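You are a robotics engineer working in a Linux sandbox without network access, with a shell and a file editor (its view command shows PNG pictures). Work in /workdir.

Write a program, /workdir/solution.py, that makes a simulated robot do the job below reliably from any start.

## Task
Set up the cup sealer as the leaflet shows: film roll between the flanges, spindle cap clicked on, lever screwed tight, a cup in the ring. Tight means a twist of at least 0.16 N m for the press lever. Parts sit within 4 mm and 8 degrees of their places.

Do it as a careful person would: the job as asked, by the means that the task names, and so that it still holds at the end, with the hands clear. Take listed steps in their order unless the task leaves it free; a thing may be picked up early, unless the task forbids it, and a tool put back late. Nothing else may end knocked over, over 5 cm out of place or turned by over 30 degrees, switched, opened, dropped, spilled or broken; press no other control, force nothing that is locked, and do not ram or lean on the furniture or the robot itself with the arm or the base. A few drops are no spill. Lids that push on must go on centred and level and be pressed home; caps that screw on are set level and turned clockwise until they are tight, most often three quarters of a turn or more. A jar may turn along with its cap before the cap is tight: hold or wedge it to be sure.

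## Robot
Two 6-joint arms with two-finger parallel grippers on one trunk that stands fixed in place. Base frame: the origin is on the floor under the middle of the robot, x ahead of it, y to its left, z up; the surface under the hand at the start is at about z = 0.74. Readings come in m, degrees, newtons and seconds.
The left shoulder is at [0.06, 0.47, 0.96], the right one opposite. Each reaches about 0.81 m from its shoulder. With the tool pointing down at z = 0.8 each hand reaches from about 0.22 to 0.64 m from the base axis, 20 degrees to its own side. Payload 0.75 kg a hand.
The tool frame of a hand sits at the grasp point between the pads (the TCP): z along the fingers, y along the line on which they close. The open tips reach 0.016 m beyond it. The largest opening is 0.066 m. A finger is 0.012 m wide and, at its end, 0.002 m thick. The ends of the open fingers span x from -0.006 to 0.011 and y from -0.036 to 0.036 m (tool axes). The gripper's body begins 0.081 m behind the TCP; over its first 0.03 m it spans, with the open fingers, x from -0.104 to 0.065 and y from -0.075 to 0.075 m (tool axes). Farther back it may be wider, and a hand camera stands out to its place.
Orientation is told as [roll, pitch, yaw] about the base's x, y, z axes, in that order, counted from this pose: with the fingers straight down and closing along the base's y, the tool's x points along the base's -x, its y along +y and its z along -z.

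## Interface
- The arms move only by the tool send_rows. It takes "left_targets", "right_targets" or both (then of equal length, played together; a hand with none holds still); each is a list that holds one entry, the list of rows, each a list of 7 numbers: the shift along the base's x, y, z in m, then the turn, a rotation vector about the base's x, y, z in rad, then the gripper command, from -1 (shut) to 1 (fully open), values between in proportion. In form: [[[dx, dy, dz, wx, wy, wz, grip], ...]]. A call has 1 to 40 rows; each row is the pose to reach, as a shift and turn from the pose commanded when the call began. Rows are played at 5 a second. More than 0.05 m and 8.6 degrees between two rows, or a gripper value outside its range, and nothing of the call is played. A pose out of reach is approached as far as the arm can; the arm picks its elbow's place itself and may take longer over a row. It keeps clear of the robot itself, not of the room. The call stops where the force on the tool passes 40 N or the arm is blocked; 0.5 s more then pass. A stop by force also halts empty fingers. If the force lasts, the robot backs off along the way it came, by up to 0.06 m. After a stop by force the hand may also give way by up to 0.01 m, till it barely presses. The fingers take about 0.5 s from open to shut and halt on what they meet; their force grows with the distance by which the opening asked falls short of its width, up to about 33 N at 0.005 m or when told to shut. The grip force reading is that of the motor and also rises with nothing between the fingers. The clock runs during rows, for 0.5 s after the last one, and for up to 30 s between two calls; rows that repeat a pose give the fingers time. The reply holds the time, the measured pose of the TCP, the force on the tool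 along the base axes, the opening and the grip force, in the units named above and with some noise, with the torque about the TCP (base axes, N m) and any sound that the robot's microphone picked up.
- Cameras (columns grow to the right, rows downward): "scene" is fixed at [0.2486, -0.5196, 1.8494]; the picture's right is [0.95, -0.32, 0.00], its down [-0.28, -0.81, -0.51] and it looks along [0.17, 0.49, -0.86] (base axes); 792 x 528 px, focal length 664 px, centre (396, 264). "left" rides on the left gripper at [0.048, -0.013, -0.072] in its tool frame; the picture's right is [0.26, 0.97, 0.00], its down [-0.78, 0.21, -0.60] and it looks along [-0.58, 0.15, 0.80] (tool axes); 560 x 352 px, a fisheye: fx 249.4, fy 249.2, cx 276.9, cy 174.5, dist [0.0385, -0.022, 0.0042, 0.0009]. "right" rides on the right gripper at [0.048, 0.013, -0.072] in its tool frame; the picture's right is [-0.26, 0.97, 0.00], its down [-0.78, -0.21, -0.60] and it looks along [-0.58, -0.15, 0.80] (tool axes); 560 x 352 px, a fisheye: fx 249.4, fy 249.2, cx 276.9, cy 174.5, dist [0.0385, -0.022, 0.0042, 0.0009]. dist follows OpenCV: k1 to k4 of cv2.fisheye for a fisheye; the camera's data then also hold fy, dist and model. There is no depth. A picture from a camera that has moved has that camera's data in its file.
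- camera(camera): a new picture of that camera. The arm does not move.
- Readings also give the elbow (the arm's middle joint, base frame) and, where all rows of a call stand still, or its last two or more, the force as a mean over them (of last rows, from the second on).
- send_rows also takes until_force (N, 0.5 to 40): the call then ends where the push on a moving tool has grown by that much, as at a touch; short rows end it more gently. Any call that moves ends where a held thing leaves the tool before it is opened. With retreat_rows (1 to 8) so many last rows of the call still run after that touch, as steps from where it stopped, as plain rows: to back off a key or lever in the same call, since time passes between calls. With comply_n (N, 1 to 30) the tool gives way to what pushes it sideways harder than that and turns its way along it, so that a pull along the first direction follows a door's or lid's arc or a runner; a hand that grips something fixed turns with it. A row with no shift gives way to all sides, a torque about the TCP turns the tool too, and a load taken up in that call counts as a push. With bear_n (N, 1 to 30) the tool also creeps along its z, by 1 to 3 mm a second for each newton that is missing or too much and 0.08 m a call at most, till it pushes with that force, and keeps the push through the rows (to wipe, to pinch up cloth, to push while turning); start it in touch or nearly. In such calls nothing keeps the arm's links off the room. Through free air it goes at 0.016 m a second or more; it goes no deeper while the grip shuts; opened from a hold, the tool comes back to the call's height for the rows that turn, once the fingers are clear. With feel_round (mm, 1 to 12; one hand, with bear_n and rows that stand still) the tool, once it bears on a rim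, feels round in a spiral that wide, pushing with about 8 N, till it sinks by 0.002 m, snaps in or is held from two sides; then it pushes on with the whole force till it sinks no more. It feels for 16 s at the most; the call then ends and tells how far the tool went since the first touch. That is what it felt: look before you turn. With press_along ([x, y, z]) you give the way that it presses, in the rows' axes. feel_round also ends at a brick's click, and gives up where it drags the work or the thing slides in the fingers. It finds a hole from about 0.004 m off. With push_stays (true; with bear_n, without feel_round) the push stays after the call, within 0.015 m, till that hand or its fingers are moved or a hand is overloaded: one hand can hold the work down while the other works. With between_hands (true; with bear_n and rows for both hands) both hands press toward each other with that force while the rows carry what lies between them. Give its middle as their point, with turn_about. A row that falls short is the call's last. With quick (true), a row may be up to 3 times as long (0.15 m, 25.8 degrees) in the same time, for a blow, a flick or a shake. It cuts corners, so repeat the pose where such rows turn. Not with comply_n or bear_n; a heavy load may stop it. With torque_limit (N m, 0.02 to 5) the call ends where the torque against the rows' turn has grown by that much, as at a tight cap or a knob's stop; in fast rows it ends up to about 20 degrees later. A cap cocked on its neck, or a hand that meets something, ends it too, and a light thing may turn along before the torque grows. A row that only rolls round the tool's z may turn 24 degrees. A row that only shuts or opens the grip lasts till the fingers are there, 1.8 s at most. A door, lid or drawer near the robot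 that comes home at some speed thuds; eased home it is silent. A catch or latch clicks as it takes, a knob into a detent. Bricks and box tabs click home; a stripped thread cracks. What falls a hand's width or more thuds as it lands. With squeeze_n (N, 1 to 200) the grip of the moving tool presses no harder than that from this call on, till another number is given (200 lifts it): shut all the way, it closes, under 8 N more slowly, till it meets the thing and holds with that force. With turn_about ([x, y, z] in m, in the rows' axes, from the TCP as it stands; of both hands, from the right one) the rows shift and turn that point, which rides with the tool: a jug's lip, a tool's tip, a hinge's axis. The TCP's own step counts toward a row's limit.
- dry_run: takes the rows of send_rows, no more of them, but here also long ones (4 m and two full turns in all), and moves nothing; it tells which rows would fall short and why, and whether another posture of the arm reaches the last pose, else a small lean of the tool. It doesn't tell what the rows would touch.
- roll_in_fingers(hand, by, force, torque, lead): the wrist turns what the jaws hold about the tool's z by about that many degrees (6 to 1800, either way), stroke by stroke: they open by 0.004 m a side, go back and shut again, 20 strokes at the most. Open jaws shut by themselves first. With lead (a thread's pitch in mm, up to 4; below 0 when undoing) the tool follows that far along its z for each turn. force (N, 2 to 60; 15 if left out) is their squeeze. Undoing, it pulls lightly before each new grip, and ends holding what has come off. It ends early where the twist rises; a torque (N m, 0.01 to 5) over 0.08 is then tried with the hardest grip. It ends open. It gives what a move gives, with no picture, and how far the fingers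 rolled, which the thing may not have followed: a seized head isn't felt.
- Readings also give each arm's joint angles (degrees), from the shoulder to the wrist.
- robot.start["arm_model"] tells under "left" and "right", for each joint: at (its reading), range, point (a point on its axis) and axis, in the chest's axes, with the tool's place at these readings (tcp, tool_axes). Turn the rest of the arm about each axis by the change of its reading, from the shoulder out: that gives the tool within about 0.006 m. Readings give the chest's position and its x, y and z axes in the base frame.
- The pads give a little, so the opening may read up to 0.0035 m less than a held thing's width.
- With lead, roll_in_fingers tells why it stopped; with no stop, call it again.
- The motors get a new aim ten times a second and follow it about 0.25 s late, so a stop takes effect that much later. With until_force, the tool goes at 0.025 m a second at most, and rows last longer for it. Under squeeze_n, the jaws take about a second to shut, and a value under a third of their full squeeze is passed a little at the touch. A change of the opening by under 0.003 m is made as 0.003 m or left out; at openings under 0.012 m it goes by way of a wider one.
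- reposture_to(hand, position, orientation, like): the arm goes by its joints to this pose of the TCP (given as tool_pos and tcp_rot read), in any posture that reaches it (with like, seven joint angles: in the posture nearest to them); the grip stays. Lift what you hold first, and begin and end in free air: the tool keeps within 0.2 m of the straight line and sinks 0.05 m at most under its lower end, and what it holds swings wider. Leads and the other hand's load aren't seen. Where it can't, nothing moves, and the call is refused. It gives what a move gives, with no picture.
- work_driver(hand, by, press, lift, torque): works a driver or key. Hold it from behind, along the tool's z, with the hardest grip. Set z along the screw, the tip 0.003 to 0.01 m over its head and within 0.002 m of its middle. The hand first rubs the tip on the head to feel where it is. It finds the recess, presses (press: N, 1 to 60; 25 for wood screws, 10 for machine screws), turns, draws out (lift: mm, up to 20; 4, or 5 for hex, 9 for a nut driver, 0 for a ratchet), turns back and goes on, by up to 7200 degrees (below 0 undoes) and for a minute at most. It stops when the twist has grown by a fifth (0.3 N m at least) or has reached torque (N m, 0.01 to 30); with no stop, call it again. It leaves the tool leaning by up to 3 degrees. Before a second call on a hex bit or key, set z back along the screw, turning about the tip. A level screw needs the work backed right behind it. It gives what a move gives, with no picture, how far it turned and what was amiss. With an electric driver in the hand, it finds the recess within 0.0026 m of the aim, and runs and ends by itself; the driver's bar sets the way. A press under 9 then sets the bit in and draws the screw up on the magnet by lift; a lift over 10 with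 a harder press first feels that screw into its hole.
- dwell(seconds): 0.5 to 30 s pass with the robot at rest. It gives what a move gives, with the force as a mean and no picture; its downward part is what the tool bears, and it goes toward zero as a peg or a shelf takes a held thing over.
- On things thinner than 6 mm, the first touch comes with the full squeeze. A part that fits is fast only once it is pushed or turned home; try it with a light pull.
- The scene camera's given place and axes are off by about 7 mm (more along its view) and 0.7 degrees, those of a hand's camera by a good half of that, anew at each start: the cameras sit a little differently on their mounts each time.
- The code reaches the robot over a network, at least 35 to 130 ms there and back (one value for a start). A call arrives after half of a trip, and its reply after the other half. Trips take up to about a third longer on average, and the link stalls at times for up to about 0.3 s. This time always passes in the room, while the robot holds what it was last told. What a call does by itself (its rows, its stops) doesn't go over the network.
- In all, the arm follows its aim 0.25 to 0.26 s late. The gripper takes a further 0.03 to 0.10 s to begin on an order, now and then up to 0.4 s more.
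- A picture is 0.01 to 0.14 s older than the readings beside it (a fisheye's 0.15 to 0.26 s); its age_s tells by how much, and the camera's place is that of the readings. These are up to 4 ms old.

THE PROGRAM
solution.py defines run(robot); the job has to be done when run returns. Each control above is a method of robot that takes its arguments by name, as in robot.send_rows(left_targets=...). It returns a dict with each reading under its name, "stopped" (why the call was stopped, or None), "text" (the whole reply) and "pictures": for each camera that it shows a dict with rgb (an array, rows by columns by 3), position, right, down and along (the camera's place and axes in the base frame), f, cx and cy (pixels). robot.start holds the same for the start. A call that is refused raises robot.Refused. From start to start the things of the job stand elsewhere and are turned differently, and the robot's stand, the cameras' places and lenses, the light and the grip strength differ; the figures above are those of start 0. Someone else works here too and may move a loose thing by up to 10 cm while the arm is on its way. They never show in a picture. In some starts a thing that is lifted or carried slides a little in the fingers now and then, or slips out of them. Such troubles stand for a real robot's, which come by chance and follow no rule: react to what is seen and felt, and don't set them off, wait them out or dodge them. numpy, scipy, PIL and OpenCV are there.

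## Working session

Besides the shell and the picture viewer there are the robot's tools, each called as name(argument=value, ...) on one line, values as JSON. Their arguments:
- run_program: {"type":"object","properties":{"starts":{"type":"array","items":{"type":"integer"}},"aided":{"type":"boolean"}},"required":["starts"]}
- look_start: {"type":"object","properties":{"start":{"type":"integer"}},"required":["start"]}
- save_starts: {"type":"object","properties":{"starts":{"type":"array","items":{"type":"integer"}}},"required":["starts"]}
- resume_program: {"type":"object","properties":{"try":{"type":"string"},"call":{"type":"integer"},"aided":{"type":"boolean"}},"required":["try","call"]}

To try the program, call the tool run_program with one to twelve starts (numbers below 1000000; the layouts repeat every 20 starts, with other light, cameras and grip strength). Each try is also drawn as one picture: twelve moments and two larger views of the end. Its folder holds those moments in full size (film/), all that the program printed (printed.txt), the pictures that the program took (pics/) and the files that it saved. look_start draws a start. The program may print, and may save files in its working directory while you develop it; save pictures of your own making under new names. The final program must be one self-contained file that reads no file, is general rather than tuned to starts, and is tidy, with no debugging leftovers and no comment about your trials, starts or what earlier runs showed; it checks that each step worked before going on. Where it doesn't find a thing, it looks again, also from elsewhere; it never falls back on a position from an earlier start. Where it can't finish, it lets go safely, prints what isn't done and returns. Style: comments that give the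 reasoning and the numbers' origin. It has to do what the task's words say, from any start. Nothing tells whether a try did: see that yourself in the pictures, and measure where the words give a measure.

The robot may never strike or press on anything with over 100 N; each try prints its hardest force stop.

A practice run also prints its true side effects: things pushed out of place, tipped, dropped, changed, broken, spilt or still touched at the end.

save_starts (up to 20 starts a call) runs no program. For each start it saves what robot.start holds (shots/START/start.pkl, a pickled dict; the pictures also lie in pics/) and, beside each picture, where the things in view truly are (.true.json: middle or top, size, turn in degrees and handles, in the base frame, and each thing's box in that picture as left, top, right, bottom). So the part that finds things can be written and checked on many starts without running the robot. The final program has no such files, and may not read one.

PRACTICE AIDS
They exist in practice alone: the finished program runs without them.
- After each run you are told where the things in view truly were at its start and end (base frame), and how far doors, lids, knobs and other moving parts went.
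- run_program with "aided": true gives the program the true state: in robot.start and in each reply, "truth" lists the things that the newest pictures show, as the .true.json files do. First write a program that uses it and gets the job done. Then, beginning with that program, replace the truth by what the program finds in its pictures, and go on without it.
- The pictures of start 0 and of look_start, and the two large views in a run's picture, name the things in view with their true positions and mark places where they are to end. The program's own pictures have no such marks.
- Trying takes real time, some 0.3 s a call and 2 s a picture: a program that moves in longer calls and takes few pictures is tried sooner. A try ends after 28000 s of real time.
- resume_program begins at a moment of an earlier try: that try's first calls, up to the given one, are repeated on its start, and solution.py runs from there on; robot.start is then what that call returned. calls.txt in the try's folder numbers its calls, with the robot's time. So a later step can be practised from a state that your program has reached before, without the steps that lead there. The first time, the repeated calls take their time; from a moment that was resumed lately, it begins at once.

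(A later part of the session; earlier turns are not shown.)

```bash
cd /workdir; cat src/g_calibration.py src/h_hand.py src/i_scene.py
```

```text
# ---------------------------------------------------------------- where the hands truly are

class Calibration:
    """A Kalman filter for the sealer's place and for each arm's errors, fed by every hand picture of the sealer.

    The readings of an arm are off by a constant angle at each joint and by a bend that grows with gravity's
    moment. A small offset of the hand takes up what the fit of the camera to the fingers leaves over."""

    ARM_DOUBT = np.r_[np.array([0.6, 0.6, 0.6, 2.2, 2.2, 2.2]) * DEG,  # joint offsets
                      np.array([0.01, 0.06, 0.1, 0.4, 0.4, 0.4]) * DEG,  # bend per N m
                      [0.4 * DEG] * 3, [1 * MM] * 3]  # the hand's offset
    LEFT_OVER = np.array([0.15 * DEG] * 3 + [0.7 * MM] * 3)  # what this model misses in a single picture
    PLACE = {"left": slice(3, 21), "right": slice(21, 39)}

    def __init__(self):
        self.begin(np.zeros(3))

    def begin(self, place):
        """Start afresh from the sealer's place (x, y, yaw) as the scene picture has it, which is good to about 2 cm."""
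        self.x = np.r_[place, np.zeros(36)]
        self.P = np.diag(np.r_[20 * MM, 20 * MM, 1.5 * DEG, self.ARM_DOUBT, self.ARM_DOUBT] ** 2)

    def sealer(self, x=None):
        x = self.x if x is None else x
        return pose(rot_z(x[2]), (x[0], x[1], TABLE + SEALER_RISE * MM))

    def errors(self, side, q, x=None):
        """True joint angles less read ones."""
        own = (self.x if x is None else x)[self.PLACE[side]]
        return own[:6] + own[6:12] * moments(side, q)

    def hand(self, side, x=None):
        return twist((self.x if x is None else x)[self.PLACE[side]][12:])

    def tool(self, side, q, x=None):
        return forward(side, q + self.errors(side, q, x)) @ self.hand(side, x)

    def _expect(self, side, q, mount, x):
        """The sealer's pose in the camera's frame, and its derivatives by the state."""
        def seen(x):
            return inv(self.tool(side, q, x) @ mount) @ self.sealer(x)

        M = seen(x)
        J, back = np.zeros((6, len(x))), inv(M)
        for i in [0, 1, 2, *range(len(x))[self.PLACE[side]]]:
            J[:, i] = _small_twist(seen(x + 1e-6 * np.eye(len(x))[i]) @ back) / 1e-6
        return M, J

    def learn(self, side, q, mount, view):
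        """Fit the sealer in a picture, learn from it, and set the view's pose and doubt as against the sealer."""
        M, J = self._expect(side, q, mount, self.x)
        spread = np.linalg.cholesky(J @ self.P @ J.T + np.diag(self.LEFT_OVER ** 2))
        view.pose, view.doubt = self.tool(side, q) @ mount, np.zeros((6, 6))
        fit = track([view], SEALER, view.pose, spread, M, ("sealer",))
        view.fit = fit if fit.support > 40 and fit.share > 0.5 and norm(fit.x) < 7 else None
        if view.fit is None:
            view.doubt = spread
            return
        seen = inv(view.pose) @ fit.pose
        # The picture's own evidence, with the prior taken out again, as information about a twist of the fitted pose.
        whiten = np.linalg.inv(spread)
        information, pull = whiten.T @ (np.linalg.inv(fit.covariance) - np.eye(6)) @ whiten, whiten.T @ fit.x
        soften = np.linalg.inv(np.eye(6) + information * self.LEFT_OVER ** 2)
        information, pull = soften @ information, soften @ pull
        x, prior = self.x, np.linalg.inv(self.P)
        for _ in range(3):
            M, J = self._expect(side, q, mount, x)
            total = prior + J.T @ information @ J
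            x = x + np.linalg.solve(total, J.T @ (information @ untwist(seen @ inv(M)) + pull) - prior @ (x - self.x))
        self.x, self.P = x, np.linalg.inv(total)
        view.pose, view.doubt = self.sealer() @ inv(seen), spread @ np.linalg.cholesky(fit.covariance)


def fit_mount(side, view, opening):
    """The camera's pose in the frame of the open fingers; the task gives its doubt as 4 mm and 0.4 degrees."""
    spread = np.diag([0.4 * DEG] * 3 + [3 * MM, 3 * MM, 4.5 * MM])
    fit = track([view], finger_shape(opening), view.pose, spread, inv(MOUNT[side]))
    return inv(fit.pose) @ view.pose if fit.share > 0.5 else MOUNT[side]


# ---------------------------------------------------------------- moving a hand

OPEN, FULL_SQUEEZE = 0.066, 200
STIFFNESS = np.array([135, 50, 230, 40, 60, 20])  # N m per rad: the motors' torque against how far they lag
PARK = {side: inverse(side, pose(DOWN, (0.28, SHOULDER[side][1], 1.15))) for side in SENSE}


class Stopped(Trouble):
    """The robot ended a move by itself."""


class Friction:
    """How far each joint's command must lead for the joint to move: a sag, plus a dead band in the way it goes.

    Per joint, a Kalman filter learns (sag, sag per N m of gravity, dead band) from where each move ends."""

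    def __init__(self):
        self.x = np.array([[0, 0, 0, 0, 0, 0], [0, -0.13, -0.1, -0.25, -0.13, -0.04],
                           [0.16, 0.9, 0.42, 0.15, 0.28, 0.2]]).T * DEG
        doubt = np.array([[0.1, 0.3, 0.2, 0.15, 0.15, 0.15], [0.001, 0.04, 0.05, 0.2, 0.2, 0.2],
                          [0.05, 0.15, 0.1, 0.06, 0.08, 0.08]]).T * DEG
        self.P = doubt[:, :, None] ** 2 * np.eye(3)

    def lead(self, moment, way):
        return self.x[:, 0] + self.x[:, 1] * moment + self.x[:, 2] * way

    def doubt(self, angles):
        self.P[:, 0, 0] += np.square(angles)

    def learn(self, moment, way, lead):
        miss = lead - self.lead(moment, way)
        for j in np.flatnonzero(np.abs(way) > 0.99):
            h = np.array([1, moment[j], way[j]])
            # Friction differs by about 0.1 degrees from move to move; a miss far beyond that is more likely a touch.
            total = h @ self.P[j] @ h + (0.1 * DEG) ** 2
            total *= max(1.0, abs(miss[j]) / (3 * math.sqrt(total)))
            gain = self.P[j] @ h / total
            self.x[j] += gain * miss[j]
            self.P[j] -= np.outer(gain, gain) * total


class Hand:
    """One arm. Poses are the true ones of the fingers; postures are true joint angles unless named as read."""

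    def __init__(self, robot, side, room, calibration):
        self.robot, self.side, self.room, self.calibration = robot, side, room, calibration
        self.friction = Friction()
        self.grip, self.squeeze = OPEN, FULL_SQUEEZE  # the opening asked for, and the limit on its force
        self.held = self.grips = None  # the part in the fingers, and the family of the grip last taken
        self.command = None  # the pose last commanded, to which rows are relative
        self.adrift = False  # a stop leaves that pose known only roughly
        self.other, self.clicked = None, False
        self.note(robot.start)
        self.mount, self.wood = fit_mount(side, View(robot.start["pictures"][side]), self.opening), None

    # -- readings

    def call(self, control, **arguments):
        try:
            reply = getattr(self.robot, control)(**arguments)
        except self.robot.Refused as refusal:
            raise Trouble("the robot refused a move: %s" % refusal) from None
        self.other.note(reply)
        self.note(reply)
        self.clicked |= any(sound in str(reply.get("heard")) for sound in ("snap", "click"))

    def note(self, reply):
        side = self.side
        self.reply = reply
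        self.opening = reply[side + "_opening"]
        self.force = np.array(reply[side + "_ft_force"], float)
        turn = Rotation.from_euler("xyz", reply[side + "_tcp_rot"], degrees=True).as_matrix() @ DOWN
        self.read = np.radians(reply[side + "_joint angles"])[[0, 1, 3, 4, 5, 6]]
        self._sharpen(pose(turn, reply[side + "_tool_pos"]), 0.05 * DEG, 0.035 * DEG)
        self.announce()

    def announce(self):
        """Tell the room where this arm and its load are."""
        tool, (shoulder, _, elbow, wrist, _, _), _ = chain(self.side, self.q)
        own = {self.side + " hand": (hand_shape(self.opening), tool),
               self.side + " forearm": (LIMB, frame(wrist - elbow, EY, elbow)),
               self.side + " upper arm": (LIMB, frame(elbow - shoulder, EY, shoulder))}
        if self.held is not None:
            self.held.pose = self.tool @ self.held.in_hand
            own[self.held.name] = (self.held.shape, self.held.pose)
        self.room.things.update(own)
        self.room.own[self.side] = tuple(own)

    def _sharpen(self, T, turn_doubt, joint_doubt):
        """Joint angles come rounded to 0.1 degrees, or 1 mm at the hand; a read pose gives them more finely."""
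        F = forward(self.side, self.read)
        weights = 1 / np.array([turn_doubt] * 3 + [0.1 * MM] * 3)
        J = jacobian(self.side, self.read, F[:3, 3]) * weights[:, None]
        miss = np.r_[rot_vector(T[:3, :3] @ F[:3, :3].T), T[:3, 3] - F[:3, 3]] * weights
        self.read = self.read + np.linalg.solve(J.T @ J + np.eye(6) / joint_doubt ** 2, J.T @ miss)

    @property
    def q(self):
        return self.read + self.calibration.errors(self.side, self.read)

    @property
    def tool(self):
        return self.calibration.tool(self.side, self.read)

    def parked(self):
        return effort(self.q - PARK[self.side]) < 0.08

    def at_width(self):
        """Whether the fingers stand at the width that they should meet; the pads give by up to 3.5 mm."""
        width = self.grips.width
        return max(width - 0.0045, 0.2 * width) < self.opening < width + 0.004

    def holds(self):
        return self.held is not None and self.at_width()

    def posture(self, T):
        return inverse(self.side, T @ inv(self.calibration.hand(self.side)))

    def balls(self):
        if self.held is None:
            return hand_balls(self.side, max(self.opening, self.grip))
        own = self.held.shape.balls
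        return np.r_[hand_balls(self.side, self.opening), np.c_[apply(self.held.in_hand, own[:, :3]), own[:, 3]]]

    def look(self):
        """A picture that knows what is in its way, and has its true pose from the sealer in it."""
        view = View(self.robot.camera(camera=self.side)["pictures"][self.side])
        self._sharpen(view.given @ inv(MOUNT[self.side]), 0.02 * DEG, 0.1 * DEG)
        view.usable &= ~finger_mask(view, self.mount, self.opening)
        view.blockers = {name: thing for name, thing in self.room.things.items() if not name.startswith(self.side)}
        view.wood, view.read = self.wood, {hand.side: hand.read for hand in (self, self.other)}
        self.calibration.learn(self.side, self.read, self.mount, view)
        view.blockers["sealer"] = self.room.things["sealer"] = (SEALER, self.calibration.sealer())
        return view

    # -- motion

    def reposture(self, q):
        """Go by the robot's own joint move, which also makes the commanded pose known."""
        T = forward(self.side, q)
        angles = Rotation.from_matrix(T[:3, :3] @ DOWN).as_euler("xyz", degrees=True)
        self.call("reposture_to", hand=self.side, position=T[:3, 3].tolist(), orientation=angles.tolist(),
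                  like=np.insert(np.degrees(q), 2, 0).tolist())
        self.command, self.adrift = T, False

    def send(self, commands, **options):
        """Play commanded postures as rows, with more rows put in where a step is near the limit of 0.05 m or 8.6 degrees."""
        poses, last = [], self.command
        for T in forward_many(self.side, np.array(commands))[0]:
            distance, angle = apart(last, T)
            count = int(max(distance / 0.047, angle / (8 * DEG))) + 1
            poses += [between(last, T, (k + 1) / count) for k in range(count)]
            last = T
        for first in range(0, len(poses), 40):
            batch = poses[first:first + 40]
            rows = [[*(T[:3, 3] - self.command[:3, 3]).tolist(), *rot_vector(T[:3, :3] @ self.command[:3, :3].T).tolist(),
                     min(1.0, self.grip / OPEN * 2 - 1)] for T in batch]
            self.call("send_rows", **{self.side + "_targets": [rows]}, **options)
            self.command = batch[-1]
            if self.reply["stopped"]:
                # The robot now holds the arm where it is, so its command lies above it by the sag.
                self.command, self.adrift = forward(self.side, self.aim(self.read)), True
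                self.friction.doubt(0.3 * DEG)
                raise Stopped("the %s arm was stopped: %s" % (self.side, self.reply["stopped"]))

    def strain(self, q, push=(0, 0, 0)):
        """How far the joints give under the held part's weight and under a push with the tool."""
        tool = forward(self.side, q)
        torque = jacobian(self.side, q, tool[:3, 3])[3:].T @ push
        if self.held is not None:
            torque += jacobian(self.side, q, apply(tool @ self.held.in_hand, self.held.centre))[5] * self.held.weight
        return np.clip(torque / STIFFNESS, -0.1, 0.1)  # a longer lead gives no more torque, and reads as being blocked

    def aim(self, q, way=0.0, push=(0, 0, 0)):
        """The command that takes the joints, going this way, to a read posture."""
        return q + self.friction.lead(moments(self.side, q), way) + self.strain(q, push)

    def follow(self, path, push=None, ease=True):
        """Follow postures, one a row, leading each joint by its friction; with ease the lead is then taken back.

        A push, even one of zero, says that the hand may touch something; it builds up over the first rows."""
        path = np.array(path) - [self.calibration.errors(self.side, q) for q in path]
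        # Under 0.01 degrees a row, a joint's creep inside its dead band keeps up with less than the full lead.
        ways = np.clip(np.diff(np.r_[[self.read if push is None else path[0]], path], axis=0) / (0.01 * DEG), -1, 1)
        forces = np.zeros((len(path), 3)) + (0 if push is None else push)
        commands = [self.aim(path[k], ways[k], forces[k] * min(1.0, (k + 1) / 4)) for k in range(len(path))]
        self.friction.doubt(0.02 * DEG + 0.15 * DEG * min(1.0, effort(path[-1] - self.read) / 0.3))
        self.send(commands + [self.aim(path[-1], way, forces[-1]) for way in (ways[-1], ways[-1], 0)] * ease)
        if push is None:
            self.friction.learn(moments(self.side, path[-1]), ways[-1], commands[-1] - self.strain(path[-1]) - self.read)

    def travel(self, goal, haste=1.0, narrow=True):
        """Go to a posture by a path that keeps clear of everything known; the narrower the path, the slower."""
        if self.adrift:
            self.reposture(self.aim(self.read))
            self.friction.doubt(0.3 * DEG)
        for margin, speed in ((0.025, 0.16), (0.02, 0.13), (0.014, 0.08), (0.008, 0.04))[:4 if narrow else 1]:
            corners = self.room.route(self.side, self.q, goal, self.balls(), margin)
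            if corners is not None:
                break
        else:
            raise NoPath("no free path for the %s arm" % self.side)
        try:
            self.follow([a + (b - a) * share for a, b in zip(corners, corners[1:])
                         for share in eased(max(effort(b - a), 0.35 * np.abs(b - a).max()) / (speed * haste))])
        except Stopped:
            # Stretched out, the arm stops for its own friction; anywhere else it has met something or lost its load.
            if self.read[2] > WELL_BENT + 10 * DEG or haste < 0.3 or (self.held is not None and not self.holds()):
                raise
            self.travel(goal, haste / 2)

    def park(self):
        """Go and wait over the hand's own side of the table. At the start both hands are above all that stands on it."""
        if self.command is None:
            self.reposture(PARK[self.side])
        elif not self.parked():
            self.travel(PARK[self.side])

    def trace(self, poses, push=None, ease=True):
        path = self.posture(np.array(poses))
        if slack(path).min() < -6 * DEG:
            raise Trouble("a straight move of the %s hand leaves its reach" % self.side)
        self.follow(path, push, ease)

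    def line(self, T, speed=0.06, start=None, push=None):
        """Go to a pose in a straight line, from where the hand is or from start."""
        start = self.tool if start is None else start
        distance, angle = apart(start, T)
        shares = eased(max(distance, 0.15 * angle) / speed)
        self.trace([between(start, T, share) for share in (shares if push is None else np.r_[0, shares])], push)

    def wiggle(self, T, point, way, radius, force):
        """Press a point of the tool frame along a way while it circles about where pose T has it and rocks about the way."""
        side = frame(way, np.roll(way, 1))[:3, :3]
        angles = np.arange(33) * 2 * math.pi / 10
        sizes = radius * np.minimum(1, np.minimum(angles, angles[::-1]) / 3)
        self.trace([shift(size * side @ (math.cos(a), math.sin(a), 0)) @ turned(T, way * 4 * size * math.sin(0.62 * a), apply(T, point))
                    for a, size in zip(angles, sizes)], force * way)

    def press(self, T, way, force):
        """Press hard at a pose. The push circles a little about its way, as a steady one jams what it presses askew."""
        angles, sizes = np.arange(15) * math.pi / 3, np.r_[np.full(13, 0.18), 0.09, 0]
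        pushes = np.c_[sizes * np.cos(angles), sizes * np.sin(angles), np.ones(15)] @ frame(way, np.roll(way, 1))[:3, :3].T
        self.trace([T] * 15, force * pushes, ease=False)

    def settle(self, T, point=(0, 0, 0), tolerance=1.0 * MM, along=None, tries=6):
        """Bring a point of the tool frame to where pose T has it, by the readings; errors along a given axis count little.

        A joint lands about 0.1 degrees off its aim, so the last millimetre is left to as few joints as will do."""
        goal = apply(T, point)
        weights = np.eye(6) * ([0.03] * 3 + [1] * 3)  # a degree weighs like half a millimetre
        if along is not None:
            weights[3:, 3:] -= 0.8 * np.outer(along, along)
        for attempt in range(tries + 1):
            tool, q = self.tool, self.q
            miss = weights @ np.r_[rot_vector(T[:3, :3] @ tool[:3, :3].T), goal - apply(tool, point)]
            if norm(miss) < tolerance or attempt == tries:
                break
            J = weights @ jacobian(self.side, q, apply(tool, point))
            options = []
            for use in grid(*[(False, True)] * 6)[1:]:
                step = np.zeros(6)
                step[use] = np.linalg.solve(J[:, use].T @ J[:, use] + 1e-5 * np.eye(use.sum()), J[:, use].T @ miss)
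                options.append((norm(miss - J @ step) ** 2 + np.square(J[:, use] * 0.09 * DEG).sum(), step))
            step = min(options, key=lambda option: option[0])[1]
            self.follow([q + step * share for share in eased(effort(step) / 0.03)])
        return norm(miss)

    def set_grip(self, opening, rows=3):
        """Move the fingers only, with the arm's command in the middle of its dead bands, so that it pushes nowhere."""
        self.grip = opening
        self.send([self.aim(self.read)] * rows)

    def shut(self, grips):
        """Close the fingers for a grip of this family; a gentle one takes longer."""
        options = {"squeeze_n": grips.squeeze} if grips.squeeze != self.squeeze else {}
        self.grip, self.grips, self.squeeze = 0.0, grips, grips.squeeze
        self.send([self.aim(self.read)] * (6 if grips.squeeze == FULL_SQUEEZE else 15), **options)

    def swing(self, T, centre, angles, push=None, ease=True):
        """Turn pose T about an upright line, clockwise from the first of two angles to the second."""
        first, last = angles
        shares = np.r_[0, eased(abs(last - first) / (40 * DEG))]
        self.trace([turned(T, -EZ * (first + (last - first) * share), centre) for share in shares], push, ease)

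    def torque(self, centre):
        """What the motors give, joints' friction and all, to turn the hand clockwise about an upright line."""
        poses = np.array([turned(self.tool, -EZ * a, centre) for a in (-0.01, 0.01)])
        rates = np.diff(self.posture(poses), axis=0)[0] / 0.02
        wrench = np.r_[self.reply[self.side + "_wrist_torque"], self.force]
        return -wrench @ jacobian(self.side, self.read, forward(self.side, self.read)[:3, 3]) @ rates


def eased(seconds):
    """The shares of a move, one for each row of 0.2 s, starting and ending gently."""
    count = max(1, math.ceil(seconds / 0.2))
    speeds = np.minimum(np.minimum(np.arange(count + min(count - 1, 2)), np.arange(count + min(count - 1, 2))[::-1]) + 1, 3)
    return np.cumsum(speeds) / speeds.sum()


def viewpoints(hand, target, ways, distances, costs=0.0):
    """Postures from which the hand's camera looks at a point, which then shows just beyond the open fingertips.

    The best come first: by the cost given for each way, by how near they look from and by how far the arm must go."""
    rolls = twists(np.outer(np.arange(0, 360, 15) * DEG, (0, 0, 1, 0, 0, 0)))
    centring = pose(rot(swing(unit((0, -0.15, 1)), EZ))) @ inv(hand.mount)
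    eyes = np.array([[frame(way, np.array([0.3, 1, 0.1]), target - unit(way) * d) for d in distances] for way in ways])
    Q = hand.posture(eyes[:, :, None] @ rolls @ centring)
    costs = (np.reshape(costs, (-1, 1, 1)) + 2 * np.array(distances)[:, None] + 0.5 * effort(Q - hand.q) + 0.1 * np.abs(Q[..., 3])
             + 3 * np.maximum(WELL_BENT - Q[..., 2], 0))
    reached = slack(Q) > 3 * DEG
    Q = Q[reached][np.argsort(costs[reached])[:600]]
    return Q[hand.room.gaps(hand.side, Q, hand_balls(hand.side, OPEN)) > 0.03] if len(Q) else Q


# ---------------------------------------------------------------- finding the sealer

def on_table(x, y, yaw):
    return pose(rot_z(yaw), (x, y, TABLE))


def scan_scene(view, shape, rest, middle, spans, step, blur):
    """The place on the table (x, y, yaw) within these spans at which the scene picture bears out a large shape best."""
    places = grid(np.arange(-spans[0], spans[0], step), np.arange(-spans[1], spans[1], step), [0])
    moves, found = shifts(places), []
    for yaw in np.arange(-spans[2], spans[2], 2.5 * DEG):
        scores = Outline(view, shape, on_table(*middle, yaw) @ rest).scores(moves, blur)
        found.append((scores.max(), *(places[scores.argmax(), :2] + middle), yaw))
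    return np.array(max(found)[1:])


def find_sealer(view):
    """The sealer's place from the scene picture, and the share of its edges that was found. Corrects view.pose.

    It has to stand where both arms reach it, facing the robot."""
    place = scan_scene(view, SEALER, np.eye(4), (0.47, 0.05), (0.12, 0.18, 25 * DEG), 0.006, 2)
    doubt = np.array([0.01, 0.01, 0.05] + [0.4 * DEG] * 3 + [0.005, 0.005, 0.01])
    fit = Fit([view], SEALER, lambda z: view.given @ inv(view.given @ twist((z * doubt)[3:]))
              @ on_table(*(place + (z * doubt)[:3])), np.zeros(9), (5, 3, 2, 2))
    view.pose = view.given @ twist((fit.x * doubt)[3:])
    return place + (fit.x * doubt)[:3], fit.share


def find_leaflet(view):
    return on_table(*scan_scene(view, LEAFLET, LEAFLET_LEAN, (0.7, -0.28), (0.15, 0.24, 30 * DEG), 0.008, 3)) @ LEAFLET_LEAN


def refit_leaflet(views, T):
    """The scene picture leaves the leaflet up to 2 cm off; the hands' pictures do better."""
    middle = shift(T[:3, 3])
    spread = np.diag([0.1 * DEG, 0.5 * DEG, 1.5 * DEG, 12 * MM, 12 * MM, 1.5 * MM])
    fit = track(views, LEAFLET, middle, spread, inv(middle) @ T, ("leaflet",))
    return fit.pose if fit.support > 60 and fit.share > 0.4 else T
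```

```bash
cd /workdir; cat src/j_parts.py src/k_kit.py
```

```text
# ---------------------------------------------------------------- the parts and how they are found

# Colours as ranges of log green, log red/green and log blue/green, each less that of the table's wood in the
# same camera, which takes out the exposure and the colour cast.
COLOURS = {
    "orange": ((-1.6, 0.35, -1.8), (0.3, 1.0, -0.15)),
    "red": ((-1.8, 0.45, -0.1), (0.0, 1.6, 0.45)),
    "blue": ((-1.3, -0.9, 0.42), (0.3, -0.25, 1.2)),
    "teal": ((-0.5, -0.8, 0.0), (0.8, -0.22, 0.35)),
    "film": ((-0.1, -0.8, 0.05), (1.5, -0.06, 0.35)),
    "grey": ((-0.65, -0.2, 0.09), (1.5, -0.06, 0.36)),
    "black": ((-4.0, -0.28, 0.08), (-0.45, -0.01, 0.5)),
    "brown": ((-0.9, 0.06, -0.45), (0.3, 0.3, -0.06)),
    "wood": ((-1.5, -0.05, -0.45), (0.5, 0.3, 0.08)),
}
BITS = {name: 1 << k for k, name in enumerate(COLOURS)}


def tones(view):
    r, g, b = cv2.split(np.log(cv2.GaussianBlur(view.rgb.astype(np.float32), (0, 0), 0.7) + 6))
    return cv2.merge([g, r - g, b - g])


def wood_tone(views):
    """The table's tone in the views of one camera."""
    points = grid(np.arange(0.27, 0.8, 0.02), np.arange(-0.55, 0.6, 0.02), [TABLE + MM])
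    samples = []
    for view in views:
        pixels, seen = view.sees(points, margin=0)
        samples.append(view.lookup(tones(view), pixels[seen]))
    return np.median(np.concatenate(samples), axis=0)


def colour_bits(view):
    """For each pixel, a bit for each of the colours."""
    if view.colours is None:
        relative = tones(view) - view.wood.astype(np.float32)
        view.colours = sum((cv2.inRange(relative, *COLOURS[name]) > 0) * np.uint16(bit) for name, bit in BITS.items())
    return view.colours


def round_about(radius, z, count=12):
    a = np.arange(count) * 2 * math.pi / count
    return np.c_[radius * np.cos(a), radius * np.sin(a), np.full(count, z)]


def on_axis(low, high, count=10):
    return np.c_[np.zeros((count, 2)), np.linspace(low, high, count)]


def lying(height, rise=0.0):
    """A round part on its side with its z along the table's x, rising by an angle."""
    return pose(rot_y((90 - rise) * DEG), (0, 0, height * MM))


def standing(height=0.0, upside_down=False):
    return pose(rot_x(math.pi * upside_down), (0, 0, height * MM))


class Part:
    """A thing to be found: its shape, where it has which colour, the ways in which it comes lying on the table or on
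    its rest, and further ways in which it can lie after a fall."""

    def __init__(self, name, shape, paint, lies, falls=(), rest=None, is_round=True, glints=False):
        self.name, self.shape, self.lies, self.falls, self.is_round, self.glints = name, shape, lies, list(falls), is_round, glints
        self.paint = {colour: np.array(points, float) * MM for colour, points in paint.items()}
        self.rest = rest  # length, width and height of the wooden rest on which it comes
        self.centre = np.mean(shape.bounds, axis=0)
        self.buttons, self.spread = (), 0.0  # where a fingertip may push it home, and the hand's opening for that
        self.seat = self.entry = self.grips = self.weight = self.fastening = None
        self.ends_alike = self.hollow = self.flat = self.fastened = False
        self.pose = self.origin = self.in_hand = None  # where it is, where it was picked up, and its pose in the tool's frame

    def goes(self, seat, weight, *grips):
        self.seat, self.entry, self.weight, self.grips = seat, self.entry or seat, weight, grips
        return self

    def on_rest(self, T):
        """Whether the part, at this pose, lies at the height of its rest."""
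        return self.rest is not None and abs(T[2, 3] - TABLE - self.lies[0][2, 3]) < 5 * MM and abs(T[2, 2]) < 0.3

    def its_rest(self):
        """The rest under the part as (shape, pose)."""
        length, width, height = self.rest
        return (Shape().box((-length / 2, length / 2), (-width / 2, width / 2), (0, height), edges=False),
                on_table(*self.middle[:2], math.atan2(self.pose[1, 2], self.pose[0, 2])))

    @property
    def middle(self):
        return apply(self.pose, self.centre)

    def spins(self, lie, step):
        """The turns on the table that make a difference to a way of lying."""
        return np.arange(0, 360, 360 if self.is_round and abs(lie[2, 2]) > 0.99 else step) * DEG

    def reversed(self, T):
        return turned(T, math.pi * T[:3, 0], apply(T, self.centre))

    def mouth_evidence(self, views, T):
        """Above 0 if the views show a hollow part's mouth where this pose has it, below 0 if it's at the other end.
        The middle of the mouth has under half of its rim's brightness, that of the closed end about as much."""
        evidence = 0.0
        for view in views:
            for sign, end in ((1, T), (-1, self.reversed(T))):
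                face = end @ shift((0, 0, 2 * self.centre[2]))
                middle, rim = (view.lookup(view.rgb, pixels[seen]).mean(1) for radius in (6, 14.5)
                               for pixels, seen in [view.sees(apply(face, round_about(radius, 0, 24) * MM), (self.name,))])
                if unit(view.pose[:3, 3] - face[:3, 3]) @ face[:3, 2] > 0.5 and min(len(middle), len(rim)) > 12:
                    evidence += sign * np.clip(math.log(0.7 * (np.median(rim) + 2) / (np.median(middle) + 2)), -0.4, 0.4)
        return evidence

    def colour_share(self, views, T):
        """How much of the part's first colour shows where it would be at this pose."""
        colour, points = next(iter(self.paint.items()))
        hits = np.concatenate([view.lookup(colour_bits(view), pixels[seen]) & BITS[colour] > 0
                               for view in views for pixels, seen in [view.sees(apply(T, points), (self.name,))]])
        return (hits.sum() + 0.5) / (len(hits) + 1)

    def fit(self, views, T, shift_doubt, turn_doubt, height_doubt=1.5 * MM, tilt_doubt=1 * DEG):
        """Fit the part about a pose in which it rests on something."""
        middle = shift(apply(T, self.centre))
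        spread = np.diag([tilt_doubt, tilt_doubt, turn_doubt, shift_doubt, shift_doubt, height_doubt])
        if self.is_round:
            spread[:3] -= np.outer(T[:3, 2], T[:3, 2]) @ spread[:3]
        by_hue = self.glints and middle[2, 3] < TABLE + 0.12  # hue tells steel from the wooden table, not from the sealer
        if by_hue and abs(T[2, 2]) < 0.5:  # from afar, the ends of a steel rod hardly show
            spread[3:, 3:] += 5 * MM * np.outer(T[:3, 2], T[:3, 2])
        fit = track([v.hues() for v in views] if by_hue else views, self.shape, middle, spread, inv(middle) @ T, (self.name,))
        fit.colour = self.colour_share(views, fit.pose)
        # True places reach a share of 0.5 to 0.8, and a colour of 0.7 or more unless they are seen edge-on.
        fit.believable = fit.support > 30 and fit.share > 0.42 and (fit.colour > 0.5 or fit.share > 0.6)
        return fit


class Finder:
    """Searches views for parts. Their colours, laid on level planes and averaged over the views, propose places;
    a fit of the edges decides."""

    STEP, RISE = 0.004, 0.008

    def __init__(self, views, low=(0.2, -0.72), high=(0.9, 0.72)):
        self.views, self.layers = views, {}
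        self.xs, self.ys = (np.arange(a, b, self.STEP) for a, b in zip(low, high))
        self.open = [self._open(view) for view in views]

    @staticmethod
    def _open(view):
        """Where a view shows the table, or what stands on it, rather than the sealer or the leaflet."""
        pixels = grid(np.arange(1, view.height, 4), np.arange(1, view.width, 4))[:, ::-1]
        rays = view.rays(pixels) @ view.pose[:3, :3].T
        points = view.pose[:3, 3] + rays * ((TABLE + MM - view.pose[2, 3]) / np.minimum(rays[:, 2:], -0.05))
        loose = [name for name in view.blockers if name not in ("sealer", "leaflet", "furniture")]
        seen = view.sees(points, loose, 0)[1] & (rays[:, 2] < -0.05)
        seen = cv2.erode(seen.reshape(-1, len(range(1, view.width, 4))).astype(np.uint8), np.ones((3, 3), np.uint8))
        return cv2.resize(seen, (view.width, view.height), interpolation=cv2.INTER_NEAREST) > 0

    def layer(self, level, colour):
        """For each point of a level plane, the share of the views that show this colour there."""
        if level not in self.layers:
            points = grid(self.xs, self.ys, [TABLE + level * self.RISE]).reshape(len(self.xs), -1, 3)
            votes, total = np.zeros((len(BITS), *points.shape[:2]), np.float32), 0.3
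            for view, is_open in zip(self.views, self.open):
                local = apply(inv(view.pose), points).astype(np.float32)
                pixels = view.project(local)
                weight = cv2.remap(is_open.view(np.uint8), pixels, None, cv2.INTER_NEAREST) * (local[..., 2] > 0)
                weight = weight * (0.35 / np.linalg.norm(local, axis=2))  # near views count more
                bits, total = cv2.remap(colour_bits(view), pixels, None, cv2.INTER_NEAREST), total + weight
                for vote, bit in zip(votes, BITS.values()):
                    vote += weight * (bits & bit > 0)
            self.layers[level] = dict(zip(BITS, (255 * votes / total).astype(np.uint8)))
        return np.pad(self.layers[level][colour] / np.float32(255), 60)

    def proposals(self, part, lies, count):
        """The poses at which the part's colours are there and end where the part ends, the best first."""
        found, size, layer = [], (len(self.xs), len(self.ys)), functools.cache(self.layer)
        for lie in lies:
            terms, plane = [], grid(*[np.arange(-0.22, 0.22, 0.005)] * 2, [0])
            gap = np.min([part.shape.distance(apply(inv(lie), plane + (0, 0, z))) for z in np.arange(0, 0.21, 0.008)], axis=0)
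            rim = plane[(gap > 0.007) & (gap < 0.012)]
            for (colour, points), weight in zip(part.paint.items(), (1,) if len(part.paint) == 1 else (0.7, 0.3)):
                points = apply(lie, points)
                halo = rim[cKDTree(points[:, :2]).query(rim[:, :2])[0] < 0.05] + (0, 0, points[:, 2].mean())
                halo = halo[::len(halo) // 24 + 1]
                terms += [(colour, points, weight / len(points)), (colour, halo, -0.5 * weight / len(halo)),
                          ("wood", halo, 0.3 * weight / len(halo))]
            spins = part.spins(lie, 6)
            scores = np.zeros((len(spins), *size), np.float32)
            for score, spin in zip(scores, spins):
                for colour, points, weight in terms:
                    for x, y, z in points @ rot_z(spin).T:
                        i, j = 60 + int(round(x / self.STEP)), 60 + int(round(y / self.STEP))
                        score += weight * layer(round(z / self.RISE), colour)[i:i + size[0], j:j + size[1]]
            for _ in range(count):
                k, i, j = np.unravel_index(scores.argmax(), scores.shape)
                found.append((float(scores[k, i, j]), on_table(self.xs[i], self.ys[j], spins[k]) @ lie))
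                similar = np.abs(wrap(spins - spins[k])) < 35 * DEG
                scores[similar, max(i - 5, 0):i + 6, max(j - 5, 0):j + 6] = -1
        return sorted(found, key=lambda item: -item[0])[:count + 2 * len(lies)]

    def best_views(self, part, T, count=4):
        sizes = [Outline(view, part.shape, T, (part.name,)).weights.sum() for view in self.views]
        return [self.views[k] for k in np.argsort(sizes)[::-1][:count]]

    def find(self, part, others, fallen):
        """The best fit of the part that doesn't lie inside one of the other parts, or None."""
        fits = []
        for score, T in self.proposals(part, part.lies + part.falls * fallen, 10):
            if score > max([0.3] + [(0.7 if fallen else 0.8) * fit.score for fit in fits]):
                fit = part.fit(self.best_views(part, T), T, 4 * MM, 4 * DEG, 2 * MM, (4 if fallen else 1.5) * DEG)
                # From above, heights are hard to tell; a part that has never been lifted likely lies as it came.
                likely = part.origin is None and any(abs(T[2, 3] - TABLE - lie[2, 3]) < MM for lie in part.lies)
                fit.score, fit.rating = score, fit.share + 0.3 * fit.colour + 0.3 * score + 0.1 * likely
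                points = apply(fit.pose, np.concatenate(list(part.paint.values())))
                apart_from_others = all(np.mean(o.shape.distance(apply(inv(o.pose), points)) < 3 * MM) < 0.3 for o in others)
                if fit.believable and fit.colour > 0.5 and apart_from_others:
                    fits.append(fit)
        return max(fits, key=lambda f: f.rating, default=None)
# ---------------------------------------------------------------- how each part is held and where it belongs

STAND_OFF, LIFT, RUN_UP = 0.06, 0.06, 0.025  # back from a grip, up from the table, and before a seat's mouth


class Grips:
    """Tool poses in a part's frame that all meet the same width. Each option is (the point between the pads that
    lies `reach` short of the fingertips, the way the fingers point, the line on which they close, reach, cost)."""

    def __init__(self, width, opening, options, in_bore=False, squeeze=FULL_SQUEEZE):
        self.width, self.opening, self.in_bore, self.squeeze = width * MM, opening * MM, in_bore, squeeze
        middle = 3.5 * MM * in_bore  # a fingertip's middle is that far beside the TCP, which matters only where it's snug
        self.poses = np.array([frame(along, side * np.array(across, float), np.array(point) * MM) @ shift((-middle, 0, reach * MM - TIP))
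                               for point, along, across, reach, _ in options for side in (-1, 1)])
        self.costs = np.repeat([option[-1] for option in options], 2)


def leaning(way, toward, degrees):
    return math.cos(degrees * DEG) * np.array(way) + math.sin(degrees * DEG) * np.array(toward)


def across_axis(width, opening, heights, leans, reaches, squeeze=FULL_SQUEEZE):
    """Grips across a round part's axis. heights and reaches map to their costs; a lean is toward the part's z."""
    return Grips(width, opening, [((0, 0, z), leaning(-EX, EZ, lean), EY, reach, heights[z] + reaches[reach] + 0.001 * abs(lean))
                                  for z in heights for lean in leans for reach in reaches], squeeze=squeeze)


class Seat:
    """A part's place in the sealer's frame and the way it goes in. Distances count back from the place: at `mouth`
    the part meets what takes it, and from `safe` on it stays there when let go. `nose` is the point of the part
    that goes in first. The run-up is reached from `aside`. `others` are (place, worth) that will do as well.
    A screw is safe only after a clockwise `turn`. A `railed` place lies between two rails. On a long way the part
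    has so much `play` to each side."""

    def __init__(self, place, way, mouth, safe=0.0, nose=(0, 0, 0), aside=(0, 0, 0), others=(), turn=0, railed=False, play=0):
        self.place, self.way, self.mouth, self.safe, self.turn = place, np.array(way, float), mouth * MM, safe * MM, turn
        self.nose, self.aside, self.railed, self.play = np.array(nose) * MM, np.array(aside) * MM, railed, play * MM
        self.places, self.worths = zip((place, 2.0), *others)

    def short_by(self, distance, variant=0):
        return shift(-self.way * distance) @ self.places[variant]

    def approach(self, variant):
        """The places through which the part goes until it is safe."""
        run = [self.short_by(d, variant) for d in np.linspace(self.mouth + RUN_UP, self.safe, 4)]
        turns = [run[-1] @ pose(rot_z(-a * DEG)) for a in range(20, self.turn + 1, 20)]
        return np.array([shift(self.aside) @ run[0]] * bool(self.aside.any()) + run + turns)


def on_spindle(y, nose, outward=False, safe=None, slant=0):
    """A seat on the spindle for a part whose origin comes to y and whose leading face lies `nose` beyond that."""
    place = frame(-EY if outward else EY, EZ, np.array([SPINDLE_X, y, SPINDLE_Z]) * MM)
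    mouth = y + nose - SPINDLE_TIP
    others = [(turned(place, EZ * slant * DEG, apply(place, EZ * nose * MM)), 0.8)] if slant else []
    return Seat(place, EY, mouth, 0 if safe is None else mouth - safe, (0, 0, nose), others=others, play=1.3)


def in_forks(fork, height, either_way, aside):
    place = frame(EY, EZ, np.array([fork[0], 0, fork[1] + height]) * MM)
    return Seat(place, -EZ, 15, aside=aside, others=[(place @ pose(rot_y(math.pi)), 2.0)] * either_way)


def upright(x, z):
    return shift(np.array([x, 0, z]) * MM)


def make_parts():
    """The parts in the leaflet's order. Grips that cost 0.5 and more are those for a part that has fallen."""
    def flange(name, seat):
        part = Part(name, FLANGE, {"orange": np.r_[round_about(34, 2, 16), round_about(15, 13, 6)]},
                    [lying(47.7, -2)], [standing(), standing(20, True)], rest=(44, 120, 26))
        by_rim = Grips(4, 26, [((r, 0, 2), leaning(-EX, EY, lean), EZ, 10, 0.015 * (r - 31))
                               for r in (31, 34, 37, 40) for lean in range(-75, 76, 15)])
        through_bore = Grips(33, 44, [((27.7, 0, 2), leaning(EZ, EY, lean), EX, 6, 0.5 + 0.006 * abs(lean)) for lean in range(-45, 46, 15)], True)
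        return part.goes(seat, 0.4, by_rim, across_axis(37, 54, {14: 0}, range(-70, -19, 10), {5: 0.1, 8: 0}), through_bore)

    def rod(width):
        return across_axis(width, width + 14, {0: 0, -25: 0.1, 25: 0.1, -58: 0.35, 58: 0.35}, range(-45, 46, 15),
                           {3: 0.4, 5: 0.2, 9: 0})

    roll = Part("film roll", ROLL, {"film": np.r_[on_axis(-58, 58) + (0, 16, 0), on_axis(-58, 58) - (0, 16, 0)],
                                    "teal": on_axis(-15, 25, 4)}, [lying(36)], [lying(28.5), standing(65)], rest=(100, 56, 12))
    cap = Part("cap", CAP, {"black": np.r_[round_about(10, 6, 6), round_about(10, 20, 6)]}, [lying(28)], [lying(18.5), standing()],
               rest=(40, 44, 12))
    roller = Part("roller", ROLLER, {"grey": on_axis(-85, 85, 16)}, [lying(26)], [lying(8)], rest=(90, 34, 20), glints=True)
    winder = Part("winder", WINDER, {"blue": np.r_[on_axis(-72, 72, 12), round_about(8, -100, 6)]}, [lying(26)], [lying(11, -2.3)],
                  rest=(90, 34, 20))
    pan = Part("pan", PAN, {"grey": np.r_[grid((-38, -13, 13, 38), (-42, -14, 14, 42), [5]), grid([-51], (-16, 0, 16), [31])]},
               [standing()], is_round=False)
    ring = Part("ring", RING, {"grey": round_about(50.5, 20, 24)}, [standing()], [standing(20, True)])
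    cup = Part("cup", CUP, {"grey": np.r_[round_about(46, 104, 16), on_axis(5, 95, 5), round_about(25, 50, 8)]},
               [standing()], [lying(27.8, 10.9), standing(104.5, True)])
    lever = Part("lever", LEVER, {"red": on_axis(135, 192, 6), "grey": on_axis(52, 120, 6)}, [lying(7, 3), standing(4)], glints=True)
    cap.buttons, cap.spread = np.zeros((1, 3)), 0.0
    pan.buttons, pan.spread = np.array([(-52.5, -19, 26), (-52.5, 0, 23.5), (-52.5, 19, 26)]) * MM, OPEN
    # The pan is set down between the rails as far in as the tray lets the hand go; at 160 mm it barely stands on the base.
    # It is kept just above the base, as it would tip over the base's edge if its tab were pressed down.
    pan.entry = Seat(upright(-130, 14), -EZ, 8, aside=(-20, 0, 12), railed=True,
                     others=[(upright(-140, 14), 1.5), (upright(-150, 14), 0.9), (upright(-159, 14), 0.5)])
    # The lever's stud of 15 mm drops 6 mm into the boss before its thread begins.
    lever.entry = Seat(upright(BOSS_X, BOSS_TOP - 7.5), -EZ, 6, turn=40)
    roll.ends_alike = cap.ends_alike = cap.hollow = ring.flat = True
    cap.fastening, lever.fastening = "click", "thread"
    return [
        flange("inner flange", on_spindle(SPINDLE_ROOT - 20, 20, safe=23, slant=6)),
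        roll.goes(on_spindle(SPINDLE_ROOT - 85, 65, safe=90), 1.5,
                  across_axis(57.5, 66, {0: 0, -15: 0.1, 15: 0.1, -30: 0.25, 30: 0.25}, range(-50, 51, 10), {14: 0})),
        flange("outer flange", on_spindle(SPINDLE_ROOT - 150, 0, True, safe=24)),
        cap.goes(on_spindle(SPINDLE_ROOT - 196.4, 26.4), 0.2, across_axis(37, 56, {12: 0}, range(10, 71, 10), {7: 0.1, 11: 0}),
                 across_axis(37, 56, {15: 0.5}, range(-75, 1, 15), {7: 0.1, 11: 0})),
        roller.goes(in_forks(LOW_FORK, 5.7, True, (-30, 0, 10)), 1.0, rod(15)),
        winder.goes(in_forks(TOP_FORK, 4.6, False, (0, 0, 0)), 0.5, rod(16)),
        pan.goes(Seat(upright(RAIL_BACK - 48.5, 13.3), EX, 95, 55), 0.7,
                 Grips(49, 66, [((-51, 0, 26), leaning(-EZ, EX, lean), EY, 6, 0) for lean in range(-40, 61, 5)]),
                 Grips(2.6, 22, [(point, leaning(-EZ, np.cross(EZ, across), lean), across, 6, 0.25) for lean in range(-45, 46, 15)
                                 for point, across in (((-51, 0, 26), EX), ((45, 0, 12), EX), ((0, -48, 12), EY), ((0, 48, 12), EY))])),
        ring.goes(Seat(upright(HOLE_X, TRAY_TOP - 6.3), -EZ, 8), 0.6,
                  Grips(11, 30, [((50.5, 0, 17), leaning(-EZ, EY, lean), EX, 5, 0.003 * abs(lean)) for lean in range(-45, 46, 15)]),
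                  Grips(4.5, 24, [((47.3, 0, 2), leaning(EZ, EY, lean), EX, 4, 0.5) for lean in range(-30, 31, 15)])),
        cup.goes(Seat(upright(HOLE_X, TRAY_TOP + 14.2 - 102), -EZ, 102, 12), 0.1,
                 Grips(4, 24, [((46, 0, 102), leaning(-EZ, EY, lean), EX, 7, 0.003 * abs(lean)) for lean in range(-45, 46, 15)]),
                 across_axis(58, 66, {5: 0.5}, range(30, 91, 15), {5: 0}, squeeze=2)),  # across, its thin wall cracks
        lever.goes(Seat(upright(BOSS_X, BOSS_TOP - 16.5), -EZ, 15, 9), 1.2,
                   across_axis(29.4, 50, {142: 0, 158: 0.1, 174: 0.2}, range(-60, 1, 10), {7: 0.15, 11: 0}),
                   across_axis(15.5, 31, {85: 0, 108: 0}, range(-60, 1, 10), {5: 0.2, 8: 0.05}))]


def make_block():
    return Part("block", BLOCK, {"brown": grid((-27, -9, 9, 27), (-27, -9, 9, 27), [48])}, [standing()], is_round=False)
```

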